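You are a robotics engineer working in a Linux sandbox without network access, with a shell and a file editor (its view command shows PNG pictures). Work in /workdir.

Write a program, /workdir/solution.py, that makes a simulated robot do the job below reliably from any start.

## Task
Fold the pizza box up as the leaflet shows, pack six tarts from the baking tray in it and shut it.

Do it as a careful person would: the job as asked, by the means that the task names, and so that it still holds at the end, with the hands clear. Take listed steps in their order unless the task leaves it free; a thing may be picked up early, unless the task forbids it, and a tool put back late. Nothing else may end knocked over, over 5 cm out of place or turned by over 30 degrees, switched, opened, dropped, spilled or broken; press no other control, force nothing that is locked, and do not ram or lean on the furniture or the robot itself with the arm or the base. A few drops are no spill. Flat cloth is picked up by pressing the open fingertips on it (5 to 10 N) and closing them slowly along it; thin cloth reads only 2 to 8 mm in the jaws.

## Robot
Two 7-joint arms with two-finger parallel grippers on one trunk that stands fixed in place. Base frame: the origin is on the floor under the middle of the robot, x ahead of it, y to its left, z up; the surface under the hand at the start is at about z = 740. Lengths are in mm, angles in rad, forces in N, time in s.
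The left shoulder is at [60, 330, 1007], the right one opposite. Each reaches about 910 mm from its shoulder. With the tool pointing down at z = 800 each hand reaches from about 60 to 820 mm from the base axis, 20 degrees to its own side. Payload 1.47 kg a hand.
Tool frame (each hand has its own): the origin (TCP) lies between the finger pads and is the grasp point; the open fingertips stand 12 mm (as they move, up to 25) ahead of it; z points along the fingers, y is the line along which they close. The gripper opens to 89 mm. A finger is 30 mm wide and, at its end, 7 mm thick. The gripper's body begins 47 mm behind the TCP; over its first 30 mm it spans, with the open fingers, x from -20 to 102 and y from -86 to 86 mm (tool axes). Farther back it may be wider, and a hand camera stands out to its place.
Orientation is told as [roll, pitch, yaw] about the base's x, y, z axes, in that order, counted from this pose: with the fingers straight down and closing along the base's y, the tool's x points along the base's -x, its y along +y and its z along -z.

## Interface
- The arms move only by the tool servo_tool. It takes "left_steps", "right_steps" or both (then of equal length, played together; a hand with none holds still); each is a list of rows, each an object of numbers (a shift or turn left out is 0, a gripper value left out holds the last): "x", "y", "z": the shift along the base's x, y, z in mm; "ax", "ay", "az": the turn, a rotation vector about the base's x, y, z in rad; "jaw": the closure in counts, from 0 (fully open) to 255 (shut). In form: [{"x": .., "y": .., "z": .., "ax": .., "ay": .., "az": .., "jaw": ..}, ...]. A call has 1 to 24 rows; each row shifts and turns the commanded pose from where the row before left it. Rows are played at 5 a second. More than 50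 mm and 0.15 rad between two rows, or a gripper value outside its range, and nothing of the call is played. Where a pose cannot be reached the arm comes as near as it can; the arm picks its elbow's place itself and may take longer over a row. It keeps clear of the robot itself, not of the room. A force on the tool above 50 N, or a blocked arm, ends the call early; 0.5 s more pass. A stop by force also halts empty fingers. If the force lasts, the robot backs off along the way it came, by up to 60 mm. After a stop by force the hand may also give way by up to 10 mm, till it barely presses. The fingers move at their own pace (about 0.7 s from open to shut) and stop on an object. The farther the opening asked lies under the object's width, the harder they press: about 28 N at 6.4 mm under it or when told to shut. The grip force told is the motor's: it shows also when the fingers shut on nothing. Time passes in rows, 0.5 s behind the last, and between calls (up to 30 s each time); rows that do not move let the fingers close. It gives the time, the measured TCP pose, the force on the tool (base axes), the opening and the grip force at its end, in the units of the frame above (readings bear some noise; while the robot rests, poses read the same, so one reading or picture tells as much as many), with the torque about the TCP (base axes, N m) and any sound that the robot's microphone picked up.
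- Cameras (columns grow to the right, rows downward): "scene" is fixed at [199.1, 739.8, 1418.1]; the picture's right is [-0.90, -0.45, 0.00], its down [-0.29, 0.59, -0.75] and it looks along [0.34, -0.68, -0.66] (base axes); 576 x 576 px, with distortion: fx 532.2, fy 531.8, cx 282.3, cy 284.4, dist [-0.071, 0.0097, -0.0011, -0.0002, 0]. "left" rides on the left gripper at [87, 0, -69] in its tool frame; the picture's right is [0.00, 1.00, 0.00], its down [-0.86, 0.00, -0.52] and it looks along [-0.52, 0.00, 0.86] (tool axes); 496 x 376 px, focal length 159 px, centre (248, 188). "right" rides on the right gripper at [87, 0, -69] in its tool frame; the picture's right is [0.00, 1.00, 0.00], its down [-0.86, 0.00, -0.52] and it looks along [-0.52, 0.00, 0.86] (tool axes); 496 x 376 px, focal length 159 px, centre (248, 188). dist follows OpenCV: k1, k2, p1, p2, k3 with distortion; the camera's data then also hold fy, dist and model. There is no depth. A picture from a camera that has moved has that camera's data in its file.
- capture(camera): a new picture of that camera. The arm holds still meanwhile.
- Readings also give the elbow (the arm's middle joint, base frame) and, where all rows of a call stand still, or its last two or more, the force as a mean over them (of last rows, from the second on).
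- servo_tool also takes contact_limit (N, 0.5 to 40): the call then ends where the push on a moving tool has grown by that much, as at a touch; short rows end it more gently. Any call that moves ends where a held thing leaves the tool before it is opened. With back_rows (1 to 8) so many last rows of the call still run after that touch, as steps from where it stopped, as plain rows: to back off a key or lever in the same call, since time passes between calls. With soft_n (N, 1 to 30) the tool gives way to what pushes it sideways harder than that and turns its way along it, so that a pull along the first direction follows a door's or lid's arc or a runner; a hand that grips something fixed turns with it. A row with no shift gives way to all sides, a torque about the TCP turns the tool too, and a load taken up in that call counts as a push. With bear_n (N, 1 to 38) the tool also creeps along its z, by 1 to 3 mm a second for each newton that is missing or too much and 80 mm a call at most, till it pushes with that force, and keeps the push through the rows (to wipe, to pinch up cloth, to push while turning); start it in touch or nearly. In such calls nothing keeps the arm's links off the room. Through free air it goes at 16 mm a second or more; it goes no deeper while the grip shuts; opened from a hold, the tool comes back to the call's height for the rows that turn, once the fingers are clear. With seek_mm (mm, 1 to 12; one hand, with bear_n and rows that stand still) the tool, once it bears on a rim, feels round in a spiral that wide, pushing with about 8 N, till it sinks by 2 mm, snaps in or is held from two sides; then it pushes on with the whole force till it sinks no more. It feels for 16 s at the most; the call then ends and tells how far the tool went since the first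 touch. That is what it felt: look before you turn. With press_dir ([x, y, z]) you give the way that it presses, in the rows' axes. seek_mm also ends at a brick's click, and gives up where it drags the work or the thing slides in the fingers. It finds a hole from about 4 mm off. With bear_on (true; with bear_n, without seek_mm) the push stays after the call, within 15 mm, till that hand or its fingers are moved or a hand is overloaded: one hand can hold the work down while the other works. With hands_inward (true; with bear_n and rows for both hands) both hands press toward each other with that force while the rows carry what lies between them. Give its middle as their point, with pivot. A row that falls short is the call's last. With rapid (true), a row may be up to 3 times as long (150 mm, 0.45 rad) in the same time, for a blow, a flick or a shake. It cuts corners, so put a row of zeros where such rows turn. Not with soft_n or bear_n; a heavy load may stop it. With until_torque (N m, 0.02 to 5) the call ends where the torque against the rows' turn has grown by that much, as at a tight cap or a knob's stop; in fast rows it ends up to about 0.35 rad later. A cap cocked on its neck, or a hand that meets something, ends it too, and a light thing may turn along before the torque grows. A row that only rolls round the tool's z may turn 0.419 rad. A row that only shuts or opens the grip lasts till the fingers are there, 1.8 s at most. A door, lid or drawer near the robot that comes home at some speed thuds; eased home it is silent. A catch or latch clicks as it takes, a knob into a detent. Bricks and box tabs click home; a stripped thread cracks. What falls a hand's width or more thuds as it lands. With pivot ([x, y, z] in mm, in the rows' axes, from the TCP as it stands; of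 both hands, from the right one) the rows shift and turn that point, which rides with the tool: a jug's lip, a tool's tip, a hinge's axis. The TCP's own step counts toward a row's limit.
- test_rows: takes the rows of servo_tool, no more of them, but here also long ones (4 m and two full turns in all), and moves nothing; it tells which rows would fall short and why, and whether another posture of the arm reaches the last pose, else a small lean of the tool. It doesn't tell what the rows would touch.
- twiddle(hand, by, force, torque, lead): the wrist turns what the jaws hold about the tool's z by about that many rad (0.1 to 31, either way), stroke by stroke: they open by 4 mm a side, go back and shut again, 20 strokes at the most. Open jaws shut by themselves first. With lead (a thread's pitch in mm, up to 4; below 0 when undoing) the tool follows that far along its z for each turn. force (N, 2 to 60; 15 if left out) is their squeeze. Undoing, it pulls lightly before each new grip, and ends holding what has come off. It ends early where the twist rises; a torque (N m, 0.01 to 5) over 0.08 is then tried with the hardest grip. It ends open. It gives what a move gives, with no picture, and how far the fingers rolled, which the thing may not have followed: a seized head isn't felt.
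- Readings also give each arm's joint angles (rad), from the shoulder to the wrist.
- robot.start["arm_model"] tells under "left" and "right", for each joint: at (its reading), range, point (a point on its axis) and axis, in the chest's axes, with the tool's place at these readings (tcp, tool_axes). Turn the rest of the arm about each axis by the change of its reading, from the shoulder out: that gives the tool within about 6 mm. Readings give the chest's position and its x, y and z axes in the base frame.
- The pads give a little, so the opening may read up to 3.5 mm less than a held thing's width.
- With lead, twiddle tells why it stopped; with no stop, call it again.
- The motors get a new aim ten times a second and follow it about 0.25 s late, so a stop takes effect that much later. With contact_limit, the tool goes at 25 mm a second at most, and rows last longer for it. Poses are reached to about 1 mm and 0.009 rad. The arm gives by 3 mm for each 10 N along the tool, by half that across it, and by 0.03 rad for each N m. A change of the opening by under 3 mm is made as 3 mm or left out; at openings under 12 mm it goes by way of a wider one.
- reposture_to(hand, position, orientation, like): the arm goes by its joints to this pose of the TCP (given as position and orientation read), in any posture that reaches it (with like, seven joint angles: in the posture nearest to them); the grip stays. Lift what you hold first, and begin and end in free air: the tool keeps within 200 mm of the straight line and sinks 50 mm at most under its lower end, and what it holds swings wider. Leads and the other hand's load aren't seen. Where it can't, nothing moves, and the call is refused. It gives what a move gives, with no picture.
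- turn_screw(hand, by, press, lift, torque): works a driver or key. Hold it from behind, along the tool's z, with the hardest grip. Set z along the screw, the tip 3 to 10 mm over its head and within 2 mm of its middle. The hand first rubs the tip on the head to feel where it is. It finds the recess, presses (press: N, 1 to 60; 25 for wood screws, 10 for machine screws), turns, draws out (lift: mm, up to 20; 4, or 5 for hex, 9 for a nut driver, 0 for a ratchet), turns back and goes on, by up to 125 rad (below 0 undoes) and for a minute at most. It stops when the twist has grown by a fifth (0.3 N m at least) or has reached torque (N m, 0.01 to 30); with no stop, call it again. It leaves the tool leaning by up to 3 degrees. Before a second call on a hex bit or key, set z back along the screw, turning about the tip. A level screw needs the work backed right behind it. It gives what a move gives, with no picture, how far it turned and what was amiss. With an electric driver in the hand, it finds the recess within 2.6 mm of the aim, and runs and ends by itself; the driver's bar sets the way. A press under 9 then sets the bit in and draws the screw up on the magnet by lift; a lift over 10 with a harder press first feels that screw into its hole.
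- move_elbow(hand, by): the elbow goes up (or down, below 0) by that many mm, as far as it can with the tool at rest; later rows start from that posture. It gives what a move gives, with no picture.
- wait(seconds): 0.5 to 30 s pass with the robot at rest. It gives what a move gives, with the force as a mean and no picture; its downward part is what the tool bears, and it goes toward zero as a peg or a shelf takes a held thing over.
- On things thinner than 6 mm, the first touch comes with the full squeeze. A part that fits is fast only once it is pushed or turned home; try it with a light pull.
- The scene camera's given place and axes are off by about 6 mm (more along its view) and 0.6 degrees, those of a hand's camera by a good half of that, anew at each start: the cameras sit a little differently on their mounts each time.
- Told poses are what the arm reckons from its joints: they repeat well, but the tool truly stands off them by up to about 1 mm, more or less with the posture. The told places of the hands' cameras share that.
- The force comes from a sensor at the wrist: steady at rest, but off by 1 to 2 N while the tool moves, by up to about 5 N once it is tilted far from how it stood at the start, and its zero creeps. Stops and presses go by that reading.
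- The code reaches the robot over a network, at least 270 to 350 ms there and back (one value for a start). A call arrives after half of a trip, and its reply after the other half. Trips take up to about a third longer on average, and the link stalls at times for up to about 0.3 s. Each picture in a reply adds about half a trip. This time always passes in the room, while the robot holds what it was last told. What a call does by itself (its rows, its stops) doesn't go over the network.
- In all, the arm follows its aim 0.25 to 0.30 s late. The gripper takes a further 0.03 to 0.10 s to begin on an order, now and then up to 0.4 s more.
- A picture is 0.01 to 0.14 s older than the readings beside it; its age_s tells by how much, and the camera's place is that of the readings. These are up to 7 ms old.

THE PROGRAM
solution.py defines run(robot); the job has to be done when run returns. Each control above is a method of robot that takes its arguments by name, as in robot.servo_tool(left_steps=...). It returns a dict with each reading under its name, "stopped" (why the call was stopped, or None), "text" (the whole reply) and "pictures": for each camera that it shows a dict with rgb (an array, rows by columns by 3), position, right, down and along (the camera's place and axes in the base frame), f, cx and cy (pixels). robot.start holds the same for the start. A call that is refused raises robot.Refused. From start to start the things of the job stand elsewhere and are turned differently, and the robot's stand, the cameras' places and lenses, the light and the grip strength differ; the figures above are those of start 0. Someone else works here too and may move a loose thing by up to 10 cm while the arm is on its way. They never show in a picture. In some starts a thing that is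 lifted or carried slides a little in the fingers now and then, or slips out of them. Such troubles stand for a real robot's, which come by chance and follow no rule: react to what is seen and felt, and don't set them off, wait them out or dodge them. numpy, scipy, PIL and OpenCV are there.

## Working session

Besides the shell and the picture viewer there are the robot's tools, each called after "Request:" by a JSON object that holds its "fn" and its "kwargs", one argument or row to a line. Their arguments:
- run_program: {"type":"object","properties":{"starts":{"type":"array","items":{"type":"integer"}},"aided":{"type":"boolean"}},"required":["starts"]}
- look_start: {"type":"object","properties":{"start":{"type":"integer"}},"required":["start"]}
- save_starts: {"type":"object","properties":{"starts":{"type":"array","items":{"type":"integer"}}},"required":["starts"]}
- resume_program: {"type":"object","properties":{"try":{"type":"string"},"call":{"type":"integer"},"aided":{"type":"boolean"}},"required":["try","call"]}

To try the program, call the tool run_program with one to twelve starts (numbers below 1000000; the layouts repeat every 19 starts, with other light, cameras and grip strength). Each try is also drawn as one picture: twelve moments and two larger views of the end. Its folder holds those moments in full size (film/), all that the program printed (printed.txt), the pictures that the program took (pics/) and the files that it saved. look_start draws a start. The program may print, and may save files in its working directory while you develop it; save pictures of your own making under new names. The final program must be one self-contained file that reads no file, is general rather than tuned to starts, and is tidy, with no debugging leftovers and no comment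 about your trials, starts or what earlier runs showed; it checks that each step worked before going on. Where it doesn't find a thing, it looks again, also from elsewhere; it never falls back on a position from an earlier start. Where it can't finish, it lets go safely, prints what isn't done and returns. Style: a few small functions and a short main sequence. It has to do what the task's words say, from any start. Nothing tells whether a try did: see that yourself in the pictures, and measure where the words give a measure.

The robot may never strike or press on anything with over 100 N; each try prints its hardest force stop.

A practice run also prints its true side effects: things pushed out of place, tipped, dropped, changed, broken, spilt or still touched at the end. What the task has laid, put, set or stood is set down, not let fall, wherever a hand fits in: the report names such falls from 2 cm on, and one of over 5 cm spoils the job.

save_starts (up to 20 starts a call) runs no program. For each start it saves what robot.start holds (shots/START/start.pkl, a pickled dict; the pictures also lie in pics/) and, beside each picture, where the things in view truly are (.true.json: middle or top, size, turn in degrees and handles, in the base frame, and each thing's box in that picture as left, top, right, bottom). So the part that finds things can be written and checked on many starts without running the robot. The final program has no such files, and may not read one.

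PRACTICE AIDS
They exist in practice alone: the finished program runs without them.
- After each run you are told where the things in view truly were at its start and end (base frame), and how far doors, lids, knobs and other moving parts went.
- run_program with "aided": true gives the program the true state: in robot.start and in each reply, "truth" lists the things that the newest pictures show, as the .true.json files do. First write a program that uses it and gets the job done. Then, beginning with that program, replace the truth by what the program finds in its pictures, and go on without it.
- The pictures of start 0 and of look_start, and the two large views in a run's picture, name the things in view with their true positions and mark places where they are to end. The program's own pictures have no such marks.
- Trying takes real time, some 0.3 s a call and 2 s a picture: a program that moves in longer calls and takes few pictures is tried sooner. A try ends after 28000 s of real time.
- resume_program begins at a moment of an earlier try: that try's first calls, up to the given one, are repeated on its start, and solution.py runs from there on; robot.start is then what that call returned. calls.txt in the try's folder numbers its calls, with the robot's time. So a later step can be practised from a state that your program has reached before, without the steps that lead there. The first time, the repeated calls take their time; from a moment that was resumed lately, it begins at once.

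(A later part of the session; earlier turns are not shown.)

```bash
cd /workdir && sed -n 420,1000p solution.py
```

```text
                Rotation.from_rotvec(np.radians(mount[3:])).as_matrix() @ self.told_axes)

    def project(self, points):
        place, axes = self.pose()
        local = (points - place) @ axes.T
        return self.centre + self.focal * local[..., :2] / np.maximum(local[..., 2:], 1.0)

    def shows(self, pixels, margin=2):
        return ((pixels > margin) & (pixels < 2 * self.centre - margin)).all(-1)

    def read(self, image, pixels):
        pixels = np.clip(pixels, -9, 9999).astype("f4").reshape(len(pixels), -1, 2)
        return cv2.remap(image, pixels, None, cv2.INTER_LINEAR, borderMode=cv2.BORDER_REPLICATE)

    def faces(self, box):
        """For each panel the axes and origin of the face that is turned to the camera."""
        place, faces = self.pose()[0], {}
        for name in PANELS:
            axes, origin = box.panel(name)
            lift = np.clip((place - origin) @ axes[:, 2], -CARD / 2, CARD / 2)
            faces[name] = axes, origin + axes[:, 2] * lift
        return faces

    def covers(self, box, pixels):
        """Which of the pixels the box would cover."""
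        place, axes = self.pose()
        rays = np.c_[(pixels - self.centre) / self.focal, np.ones(len(pixels))] @ axes
        covered = np.zeros(len(pixels), bool)
        for name, (face, origin) in self.faces(box).items():
            eye, local = (place - origin) @ face, rays @ face
            depth = -eye[2] / np.where(np.abs(local[:, 2]) < 1e-9, 1e-9, local[:, 2])
            covered |= (depth > 0) & within(PANELS[name].outline, eye[:2] + local[:, :2] * depth[:, None])
        return covered

    def edge_points(self, box):
        """The places of all edge samples, each with its neighbour."""
        return np.concatenate([origin + SAMPLES[name] @ axes[:, :2].T
                               for name, (axes, origin) in self.faces(box).items()])

    def edges(self, box):
        return self.project(self.edge_points(box))

    def silhouette(self, box):
        """The samples on the box's expected outline: their numbers, pixels and outward normals."""
        edges = self.edges(box)
        pixels, along = edges[:, 0], edges[:, 1] - edges[:, 0]
        normals = along[:, ::-1] * [1, -1] / (np.linalg.norm(along, axis=1, keepdims=True) + 1e-9)
        probes = pixels + normals * np.array([-4.0, -1.0, 1.0, 4.0])[:, None, None]
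        covered = self.covers(box, probes.reshape(-1, 2)).reshape(4, -1)
        keep = (covered[0] == covered[1]) & (covered[2] == covered[3]) & (covered[0] != covered[3])
        keep = np.flatnonzero(keep & self.shows(pixels, 5))
        return keep, pixels[keep], normals[keep] * np.where(covered[0, keep], 1, -1)[:, None]

    def find_edges(self, pixels, normals, reach):
        """How far along each normal the card ends, and whether such an edge is seen at all."""
        offsets = np.arange(-reach - 3, reach + 3.1, 0.5)
        lines = pixels[:, None] + normals[:, None] * offsets[:, None]
        steps = cv2.filter2D(self.read(self.card, lines), -1, np.array([[1.0] * 6 + [0] + [-1.0] * 6]) / 6)
        steps[:, :6] = steps[:, -6:] = 0
        best = (steps - 0.15 * np.abs(offsets) / reach).argmax(1)
        slope = np.maximum(-np.gradient(self.read(self.excess, lines), axis=1), 0) ** 2
        slope *= np.abs(np.arange(len(offsets)) - best[:, None]) <= 4
        return slope @ offsets / (slope.sum(1) + 1e-9), steps[np.arange(len(best)), best] > 0.35


def fit(views, box, creases=(), cameras=(), reaches=(12, 12, 6, 3, 3)):
    """Fit the box's outline to the views: its place, and if asked these creases and the mounts.

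    Returns the box and the share of its outline that was seen where it should be.
    """
    guess = np.r_[box.x, box.y, box.yaw, [box.fold(name) for name in creases], np.zeros(6 * len(cameras))]
    spread = np.r_[30, 30, 8, [15] * len(creases), [5, 5, 5, 0.6, 0.6, 0.6] * len(cameras)]

    def apply(values):
        for camera, mount in zip(cameras, values[3 + len(creases):].reshape(-1, 6)):
            camera.mount = mount
        return replace(box, x=values[0], y=values[1], yaw=values[2]).folded(dict(zip(creases, values[3:])))

    def heights(values, outlines):
        trial = apply(values)
        return np.concatenate([(view.edges(trial)[keep, 0] * normals).sum(1)
                               for view, (keep, _, normals) in zip(views, outlines)])

    values = np.concatenate([guess[:3 + len(creases)]] + [camera.mount for camera in cameras])
    for reach in reaches:
        outlines = [view.silhouette(apply(values)) for view in views]
        if min(len(keep) for keep, _, _ in outlines) < 10:
            return box, 0.0
        gaps, seen = map(np.concatenate, zip(*[view.find_edges(pixels, normals, reach)
                                               for view, (_, pixels, normals) in zip(views, outlines)]))
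        base = heights(values, outlines)
        nudges = 0.01 * np.eye(len(values))
        slopes = np.array([heights(values + nudge, outlines) - base for nudge in nudges]).T / 0.01
        change = np.zeros(len(values))
        for scale in np.geomspace(reach, reach / 5, 6):
            weights = seen / (1 + ((gaps - slopes @ change) / scale) ** 2) ** 2
            change = np.linalg.solve(slopes.T @ (weights[:, None] * slopes) + np.diag(4 / spread ** 2),
                                     slopes.T @ (weights * gaps) + 4 * (guess - values) / spread ** 2)
        values = values + change
    return apply(values), np.mean(seen & (np.abs(gaps - slopes @ change) < 1.5))


def search(view, box, span=130.0, swing=36.0):
    """The place within `span` and `swing` of this one where the box's outline shows best."""
    keep, _, normals = view.silhouette(box)
    if len(keep) < 10:
        return box
    place, axes = view.pose()
    points = view.edge_points(box)[keep[::2], 0]
    across = np.cross(np.cross(points - place, normals[::2] @ axes[:2]), points - place)
    across *= 12 / np.linalg.norm(across, axis=1, keepdims=True)
    probes = np.r_[points - across, points + across] - [box.x, box.y, 0]
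    steps = np.arange(-span, span + 1, 10.0)
    spots = np.array([[box.x + x, box.y + y, 0] for x in steps for y in steps])
    best = (-np.inf, box)
    for yaw in np.arange(-swing, swing + 1, 4.0):
        pixels = view.project(spots[:, None] + probes @ turn("z", yaw).T)
        card = (view.read(view.card, pixels) - 0.5) * view.shows(pixels)
        score = card[:, :len(points)].sum(1) - card[:, len(points):].sum(1)
        x, y, _ = spots[score.argmax()]
        if score.max() > best[0]:
            best = (score.max(), replace(box, x=x, y=y, yaw=box.yaw + yaw))
    return best[1]


def likeliest(view, boxes, favour=0):
    """The box that explains the picture best; the first may miss so many more pixels."""
    pixels = np.mgrid[2:view.card.shape[1]:4, 2:view.card.shape[0]:4].reshape(2, -1).T.astype(float)
    card = view.read(view.card, pixels)[:, 0] > 0.5
    misses = [np.sum(view.covers(box, pixels) != card) for box in boxes]
    misses[0] -= favour
    return boxes[int(np.argmin(misses))]


def find_tarts(view, middle, span):
    """The middles of the tarts' tops that the view shows within `span` of a place."""
    cell = max(1.0, span / 150)
    steps = np.arange(-span, span + 0.1, cell)
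    grid = np.stack(np.broadcast_arrays(middle[0] + steps[:, None], middle[1] + steps, TABLE + TART_TOP), -1)
    pixels = view.project(grid)
    red, _, blue = np.moveaxis(view.read(view.rgb, pixels), -1, 0)
    excess = red - np.exp(view.camera.card + 0.1) * blue
    pastry = (np.clip(excess / 35, 0, 1) * view.shows(pixels)).astype("f4")
    around = np.arange(-int(32 / cell), int(32 / cell) + 1) * cell
    radius = np.hypot(*np.meshgrid(around, around))

    def mean(inner, outer):
        ring = ((radius >= inner) & (radius < outer)).astype("f4")
        return cv2.filter2D(pastry, -1, ring / ring.sum())

    score = (mean(18, TART / 2) - mean(TART / 2, 32)) * (mean(0, 20) > 0.5)
    tarts = []
    while score.max() > 0.2:
        peak = grid[np.unravel_index(score.argmax(), score.shape)]
        tarts.append(peak)
        score[np.linalg.norm(grid - peak, axis=-1) < 0.85 * TART] = 0
    return tarts


# ----------------------------------------------------------------------------------------- looking

LEFT_TABLE, RIGHT_TABLE = (540.0, 220.0), (620.0, -120.0)      # the middles of the areas that are searched


class Job:
    """The robot, its cameras and what is known of the box and the tray."""

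    def __init__(self, robot):
        self.robot, self.arms = robot, Arms(robot)
        self.cameras = {hand: new_camera(robot.start["pictures"][hand]) for hand in HANDS}
        self.box = None
        self.tray = []           # where the tarts were first seen
        self.holder = None       # the hand that holds the box
        self.pressing = None     # its pose, while it presses the box straight down
        self.source = None       # the pose at which the last tart was taken

    def view(self, hand, pose=None):
        if pose is not None:
            self.arms.go(hand, *[reaching(hand, pose)] * 2)
        return View(self.robot.capture(camera=hand)["pictures"][hand], self.cameras[hand])

    def lookouts(self, hand, creases):
        """Poses from which this hand sees the box and these creases, the best first."""
        box = self.box
        u = 5 if ("side", FAR) in creases else -40
        v = 130 if hand == "left" else -110
        height = 270 if box.fold("back") > 15 else 150
        return [Pose(box.at(u + du, v + dv, height + dh), box.facing(180), SLACK)
                for du, dv, dh in ((0, 0, 0), (40, -20, 70), (-30, 30, 120))]

    def measure(self, hand, *creases, states=({},)):
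        """Look at the box and bring it up to date.

        These creases may be far from where they were, and the box may be in any of these states.
        """
        for pose in self.lookouts(hand, creases):
            view = self.view(hand, pose)
            for moved in (False, True):
                guesses = [self.box.folded(state) for state in states]
                if moved:
                    guesses = [search(view, guess) for guess in guesses]
                box = likeliest(view, [fit([view], guess)[0] for guess in guesses])
                for name in creases:
                    trials = [box.folded({name: angle}) for angle in range(-10, 121, 10)]
                    box = likeliest(view, [box] + trials, 12)
                box, share = fit([view], box, box.loose(creases), reaches=(8, 6, 3, 3))
                if share > 0.45:
                    self.box = box
                    return box
        raise Trouble("the box is not to be seen")


def other(hand):
    return HANDS[hand == "left"]


def attempts(what, count=3):
    """Count tries at a step; the caller leaves the loop once the step has worked."""
    yield from range(count)
    raise Trouble(what)


def find_blank(job):
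    """Search the table for the flat blank, from where the left hand is and then from elsewhere."""
    camera, guess = job.cameras["left"], Box(*LEFT_TABLE, 0)
    stations = [Pose(np.array([x, y, TABLE + 300]), attitude(90), OPEN)
                for x, y in ((450, 250), (550, 100), (500, 400))]
    for station in [None] + stations:
        view = job.view("left", station)
        box, share = fit([view], search(view, guess, 240, 72), cameras=[camera])
        if share > 0.6:
            job.box = box
            return
        camera.mount = np.zeros(6)
    raise Trouble("the blank is not to be seen")


def near(point, others, distance):
    return any(np.linalg.norm(point[:2] - other[:2]) < distance for other in others)


def survey(job, wanted):
    """Look over the table until two views agree on so many tarts outside the box."""
    middle = np.mean(job.tray, axis=0)[:2] if job.tray else RIGHT_TABLE
    sightings, tarts = [], []
    for dx, dy, height in ((-60, -30, 230), (-50, 50, 230), (-110, 140, 290), (-20, -90, 260),
                           (-150, -40, 290), (-60, 0, 330), (-160, 220, 300)):
        station = np.array([min(middle[0] + dx, 630), middle[1] + dy, TABLE + height])
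        view = job.view("right", Pose(station, attitude(180), SLACK))
        seen = [tart for tart in find_tarts(view, middle, 330) if not job.box.holds(tart)]
        tarts += [tart for tart in seen if near(tart, sightings, 15) and not near(tart, tarts, 35)]
        sightings += seen
        if len(tarts) >= wanted:
            break
        if seen and not job.tray:
            middle = np.median(sightings, axis=0)[:2]
    return tarts


def find_tray(job):
    aside = job.arms.aim["right"].opened(SLACK)
    tarts = survey(job, 6)
    job.arms.go("right", aside)
    if len(tarts) < 6:
        raise Trouble("six tarts are not to be seen")
    job.tray = sorted(tarts, key=lambda tart: np.linalg.norm(tart - np.median(tarts, axis=0)))[:6]


def tray_edge(job):
    """The y of the tray's edge on the box's side."""
    return max(tart[1] for tart in job.tray) + 45


def calibrate(job):
    """Learn how the cameras sit on the hands, from views of the flat blank."""
    arms = job.arms
    for _ in attempts("the cameras' views of the blank do not agree"):
        box = job.box
        views = []
        for yaw, u in ((180, 0), (135, -20), (90, 0)):
            arms.move({"left": [Pose(box.at(u, 150, 130), box.facing(yaw), SLACK)] * 2,
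                       "right": [Pose(box.at(u, -130, 130), box.facing(-yaw), SLACK)] * 2})
            views += [job.view(hand) for hand in HANDS]
        box, _ = fit(views[:1], search(views[0], box))
        job.box, share = fit(views, box, cameras=list(job.cameras.values()), reaches=(16, 12, 8, 6, 3, 3))
        if share > 0.6:
            break
    for view in views[:2]:
        bottom = np.array([job.box.at(u, v) for u in (-50, 0, 50) for v in (-50, -25, 0, 25, 50)])
        view.camera.card += float(np.median(view.read(view.warmth, view.project(bottom))))


# ---------------------------------------------------------------------------------- the flat blank

def slanted(hand, point, box):
    """Shut fingers, slanted by 45 degrees away from the other hand, with their lowest edge at point."""
    axes = box.facing(90, -45) if hand == "left" else box.facing(270, 45)
    return tip_at(point + UP * FINGER * sin(45), axes, 0.0)


def turned(box, yaw):
    """The flat blank turned to this yaw, about the point that rests when its front is pushed aside."""
    x, y, _ = box.at(0, 300) - turn("z", yaw) @ [0, 300, 0]
    return replace(box, x=x, y=y, yaw=yaw)


def drag_blank(job, x, y):
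    """Slide the blank towards a place under the left hand's trailing fingertips, which slip by a third."""
    arms, box = job.arms, job.box
    way = np.array([x - box.x, y - box.y, 0])
    way *= min(1, 120 / np.linalg.norm(way))
    axes = leant(box.facing(180), -way, 17)
    lowest = np.abs(axes[2, :2]) @ [FINGER, SLACK / 2 + 7]
    contact = tip_at(box.at(0, 25, CARD + lowest) - 0.3 * way, axes)
    arms.land("left", contact, 7)
    arms.go("left", arms.aim["left"].shifted(1.5 * way), step=12)
    arms.go("left", arms.aim["left"].shifted(UP * 25), count=2)
    job.box = replace(box, x=box.x + way[0], y=box.y + way[1])


def turn_blank(job, by):
    """Turn the blank by pushing on the edge of a side, near the front."""
    arms, box = job.arms, job.box

    def beside(place, gap, height):
        return tip_at(place.at(-np.sign(by) * (SIDE_EDGE + FINGER + gap), -85, height), place.facing(180))

    arms.land("left", beside(box, 10, 0), 3, 40)
    height = arms.pose("left").tcp[2] - beside(box, 10, 0).tcp[2] + 1.1       # just off the table, as felt
    arms.go("left", beside(box, 10, height), beside(box, 0, height), count=3)
    path = [turned(box, box.yaw + share * by) for share in np.linspace(0, 1, 15)]
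    arms.go("left", *[beside(place, 0, height) for place in path], step=8)
    job.box = path[-1]
    arms.go("left", beside(job.box, 10, 3), beside(job.box, 10, 40), count=2)


def bring_blank(job):
    """Lay the blank beside the tray, where both hands reach all its edges."""
    find_blank(job)
    for hand in HANDS:
        job.arms.go_home(hand)
    find_tray(job)
    x = np.mean(job.tray, axis=0)[0] - 130
    target = Box(np.clip(x, 445, 500), tray_edge(job) + 250, -15)
    for _ in attempts("the blank cannot be moved into reach", 24):
        box = job.measure("left")
        stage, skew = turned(target, box.yaw), target.yaw - box.yaw
        x, y = (np.clip(stage.x, 480, 515), stage.y) if abs(skew) > 4 else (target.x, target.y)
        if np.hypot(box.x - x, box.y - y) > (30 if abs(skew) > 4 else 14):
            drag_blank(job, x, y)
        elif abs(skew) > 4:
            turn_blank(job, np.clip(skew, -20, 20))
        else:
            break
    calibrate(job)


# ---------------------------------------------------------------------------------- sides and ears

def hold_down(job, hand):
    """Press the bottom panel to the table with this hand, and look at it with the other."""
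    arms = job.arms
    if job.holder != hand:
        let_up(job)
        stand_back(job, other(hand))
        box = job.measure(hand)
        contact = slanted(hand, box.at(0, 10, CARD) if hand == "left" else box.at(15, -35, CARD), box)
        arms.go(hand, contact.shifted(UP * 80), step=25)
        arms.land(hand, contact, min(31, 28 / arms.give(hand)[2, 2]))      # yielding farther counts as blocked
        job.holder, job.pressing = hand, arms.aim[hand]
    job.measure(other(hand))


def bracing(job, force):
    """The pose in which the hand that holds the box down also pushes it along the table."""
    return job.pressing.shifted(job.arms.give(job.holder) @ force)


def let_up(job):
    """Take away the hand that presses the box down."""
    hand, job.holder = job.holder, None
    if hand:
        pose = job.arms.aim[hand]._replace(tcp=job.arms.pose(hand).tcp)
        job.arms.go(hand, pose.shifted(UP * 3), pose.shifted(UP * 130), count=3)


def stand_back(job, hand):
    """Leave the room over the box's bottom to the other hand."""
    job.arms.go(hand, tip_at(job.box.at(-20, 210 if hand == "left" else -200, 130), job.box.facing(180)))


def break_side(job, crease, inward, push=16.5, lift=6.4):
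    """Push on a flat side's free edge and lift it by friction, so that its crease keeps a bend.

    Returns the point of the crease as it was felt.
    """
    arms, length = job.arms, SIDE_EDGE - HALF_U

    def at(distance, height, force=np.zeros(3)):
        point = crease - inward * (distance + FINGER) + UP * height
        return tip_at(point + arms.give("left") @ force, job.box.facing(180))

    arms.land("left", at(length + 6, 0), 2, 90)
    arms.move({"left": [at(length, 0, inward * push * 0.7 - UP * 6)],
               "right": [bracing(job, -inward * 7)]}, count=10)
    crease = arms.pose("left").opened(SLACK).tip + inward * (length + FINGER)
    path = [at(length, 0, inward * push - UP * 3)]
    for angle in np.r_[0:20:3, 22:51:4]:
        along, normal = inward * cos(angle) - UP * sin(angle), inward * sin(angle) + UP * cos(angle)
        path.append(at(length * cos(angle), length * sin(angle),
                       push * along + lift * min(1, angle / 15) * normal))
    arms.move({"left": path, "right": [bracing(job, -inward * 9.5)] * len(path)})
    arms.move({"left": [at(length + 8, 27), at(length + 8, 3)], "right": [job.pressing] * 2}, count=3)
    return crease


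def roll_side(job, crease, inward, push):
    """Get under a side that stands off the table and bend it well past upright."""
    arms, box, give = job.arms, job.box, job.arms.give("left")

    def at(distance, height, push=6.0, press=0.0):
        point = crease - inward * (distance + FINGER) + UP * height + box.way(0, 50)
        return tip_at(point + give @ (inward * push - UP * press), box.facing(180))

    def against(angle):
        return at(33 * cos(angle) + CARD / 2 * sin(angle), CARD / 2 * (1 - cos(angle)) + 33 * sin(angle),
                  7.5 * sin(angle), -7.5 * cos(angle))

    free = arms.force("left")
    arms.move({"left": [at(53, 3, 0)], "right": [bracing(job, -inward * 8)]})
    arms.go("left", at(43, 3, 1), at(37, 13, 3), at(30, 22, 5), at(20, 30), at(10, 33),
            *[against(angle) for angle in (90, 105, 120, 135, 145, 152)], count=3)
    for _ in range(3):
        missing = np.clip(push - np.linalg.norm(arms.force("left") - free), -5, 5)
        arms.go("left", arms.aim["left"].shifted(give @ (0.5 * inward - UP) * missing), count=2)
    arms.wait(10)
    arms.go("left", at(-22, 30), at(-5, 38), at(20, 45), at(25, 90), step=15)
    arms.go("right", job.pressing)


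def fold_side(job, su):
    name = ("side", su)
    for attempt in attempts("a side wall does not stay up", 4):
        box = job.measure("left", name)
        if box.fold(name) > 80:
            return
        crease, inward = box.at(su * HALF_U, 0), box.way(-su, 0)
        if box.fold(name) < 45:
            crease = break_side(job, crease, inward)
        else:
            start = tip_at(box.at(su * (SIDE_EDGE + 8 + FINGER), 0, 3), box.facing(180))
            job.arms.settle("left", start.shifted(UP * 90), start)
        roll_side(job, crease, inward, 19 + 2 * attempt)
        job.box = box.folded({name: 88.0, ("ear", su, FRONT): -15.0, ("ear", su, BACK): -15.0})


def fold_sides(job):
    hold_down(job, "right")
    for su in (NEAR, FAR):
        fold_side(job, su)


def fold_ear(job, hand, su, sv):
    """Sweep an ear round its upright crease with the shut fingers."""
    arms, name = job.arms, ("ear", su, sv)

    def at(angle, height=10.0):
        clear = 11 * abs(sin(angle)) + FINGER * abs(cos(angle)) + CARD / 2
        along, inward = 30 * cos(angle) + clear * sin(angle), 30 * sin(angle) - clear * cos(angle)
        point = job.box.at(su * (HALF_U - inward), sv * (EAR_CREASE + along), height)
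        return reaching(hand, tip_at(point, job.box.facing(180)))

    for _ in attempts("an ear does not stay folded in", 4):
        if job.box.fold(name) > 60:
            return
        hold_down(job, other(hand))
        arms.settle(hand, at(-60, 80), at(-60, 55))
        if arms.go(hand, *[at(angle) for angle in np.linspace(-60, 152, 15)], touch=8):
            arms.wait(5)
            arms.go(hand, at(130), at(100), at(80), at(65), step=20)
            job.box = job.box.folded({name: 88.0})
        arms.go(hand, reaching(hand, arms.aim[hand].shifted(UP * 70)), step=20)
        job.measure(hand, name)


def fold_ears(job):
    for hand, sv in (("left", BACK), ("right", FRONT)):
        for su in (FAR, NEAR):
            fold_ear(job, hand, su, sv)


# --------------------------------------------------------------------------------------- the front

def lift_front(job):
    """Lift the front panels' edge with one finger, get the other one under it and bend their crease."""
    arms, box = job.arms, job.box
    edge, spread = box.at(0, FRONT_EDGE), 21.5

    def at(finger, depth, height, slope=0.0, lean=0.0, push=0.0, press=0.0):
        """The near (-1), the far (1) or both (0) fingers on the edge; slope raises the far one."""
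        axes = box.axes @ turn("x", lean) @ turn("z", 5 * finger) @ turn("y", -slope) @ attitude(270)
        corner = edge + box.way(finger * spread, depth, height) + arms.give("right") @ box.way(0, push, -press)
        return tip_at(corner - axes[:, 0] * FINGER, axes, 2 * spread - 7, finger * spread)

    arms.land("right", at(1, -6, 0), 3, 90)
    arms.go("right", at(1, 0, 0, push=6, press=5), count=7)
    edge = edge + arms.pose("right").tcp - at(1, 0, 0).tcp
    arms.go("right", *[at(*stage) for stage in (
        (1, 0, 0, 0, 0, 9, 3), (1, 0, 4, 4, 0, 9), (1, 0.3, 8, 8, 0, 9), (1, 0.8, 11, 12, 0, 9),
        (0, 0.8, 6.5, 12, 0, 9), (-1, 1.5, 2, 12, 0, 9), (-1, 4, 8, 8, 8, 9), (0, 9, 16, 0, 25, 9),
        (0, 17, 28, 0, 30, 8), (0, 27, 44, 0, 30, 6), (0, 41, 59, 0, 30, 5), (0, 56, 69, 0, 25, 4))], count=2)
    arms.go("right", at(0, 15, 45, 0, 25), at(0, -25, 40, 0, 15), at(0, -35, 60), count=2)


def pushing_front(job, wall, bend, lean, reach, push, opening=0.0):
    """The right hand's inner finger on the outside of the front panels, `reach` from their free edge."""
    top = max(bend / 2, bend - 13)
    box = job.box.folded({"front": wall, "top": top, "inner": bend - top})
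    axes, (_, along, normal) = box.facing(180, lean), box.panel("inner")[0].T
    if wall + bend < 90 - lean:
        along, normal = axes[:, 2], -axes[:, 1]
    point = box.on("inner", 0, FRONT_EDGE, -CARD / 2) + along * reach
    return tip_at(point + job.arms.give("right") @ normal * push, axes, opening, -opening / 2 - 7)


def raise_front(job):
    """Push the lifted front panels upright, bend them at the wall's top and open the jaws over it.

    The jaws are shut for the push, as a single finger folds up when its back is pushed.
    Returns False if the panels were not felt.
    """
    arms = job.arms
    start = pushing_front(job, 18, 0, 0, 18, 0).shifted(job.box.way(0, -10))
    arms.settle("right", start.shifted(UP * 40), start)
    free = arms.force("right")
    arms.go("right", *[pushing_front(job, *stage) for stage in (
        (20, 2, 10, 18, 0), (28, 8, 20, 18, 2), (38, 10, 20, 18, 2), (50, 10, 15, 18, 2), (62, 10, 5, 18, 2),
        (75, 12, 0, 18, 2), (88, 14, 0, 18, 2), (90, 28, 0, 18, 6), (90, 40, 2, 17, 7), (90, 52, 4, 16, 7),
        (90, 63, 5, 14, 7), (90, 73, 5, 13, 6))], count=2)
    arms.wait(3)
    if np.linalg.norm(arms.force("right") - free) < 1.5:
        return False
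    job.box = job.box.folded({"front": 50.0, "top": 57.0, "inner": 50.0})
    arms.go("right", *[pushing_front(job, 90, 73, 5, 9 - opening / 20, 6, opening)
                       for opening in range(13, 62, 4)])
    arms.go("right", *[pushing_front(job, 90, bend, 8, 5, 5, opening) for bend, opening in (
        (82, 61), (92, 61), (94, 57), (96, 53), (97, 49), (98, 45))], count=2)
    return True


def catch_front(job):
    """Push a front that has sprung back upright again with the outer finger, the inner one over its top."""
    arms, box = job.arms, job.box
    arms.go("right", *[tip_at(box.at(0, depth - HALF_V, height), box.facing(180, lean), opening, opening / 2)
                       for depth, height, lean, opening in (
        (-75, 90, 50, 70), (-60, 12, 50, 70), (-35, 12, 50, 70), (-20, 28, 50, 70), (-1, 38, 50, 70),
        (-1, 38, 50, 52), (-1, 38, 30, 46), (-1, 37, 8, 42))], count=3)


def roll_front_over(job):
    """With a finger on either side of the wall, turn the inner wall down and pinch it to the wall."""
    arms, box = job.arms, job.box

    def inner_finger(depth, height, opening, press=0.0, lean=0.0):
        point = box.at(0, depth - HALF_V, height) - arms.give("right") @ UP * press
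        return tip_at(point, box.facing(180, lean), opening, -opening / 2)

    for bend, reach, opening, lean in ((100, 31, 42, 8), (108, 32, 42, 6), (116, 34, 42, 4), (125, 36, 42, 2),
                                       (135, 38, 38, 0), (145, 40, 33, 0), (153, 42, 29, 0)):
        depth = 6.5 + reach * sin(bend) - CARD / 2 * cos(bend)
        height = 45.5 + reach * cos(bend) + CARD / 2 * sin(bend)
        arms.go("right", inner_finger(depth, height, opening, 6, lean), count=2)
    arms.go("right", inner_finger(27, 4, 29, 2), count=2)
    # The fingers rise as they shut, which lifts the tabs over the bottom panel.
    for opening, height in ((23, 4), (17, 6), (11, 9), (0, 11), (0, 14), (0, 18)):
        arms.go("right", inner_finger(opening / 2 + max(opening, 9.7) / 2 - CARD / 2, height, opening), count=3)
        if opening == 0 and arms.width("right") < 11.5:
            break
    arms.go("right", inner_finger(18, height, 29), count=3)
    arms.go("right", inner_finger(18, 80, 29), count=4)
```

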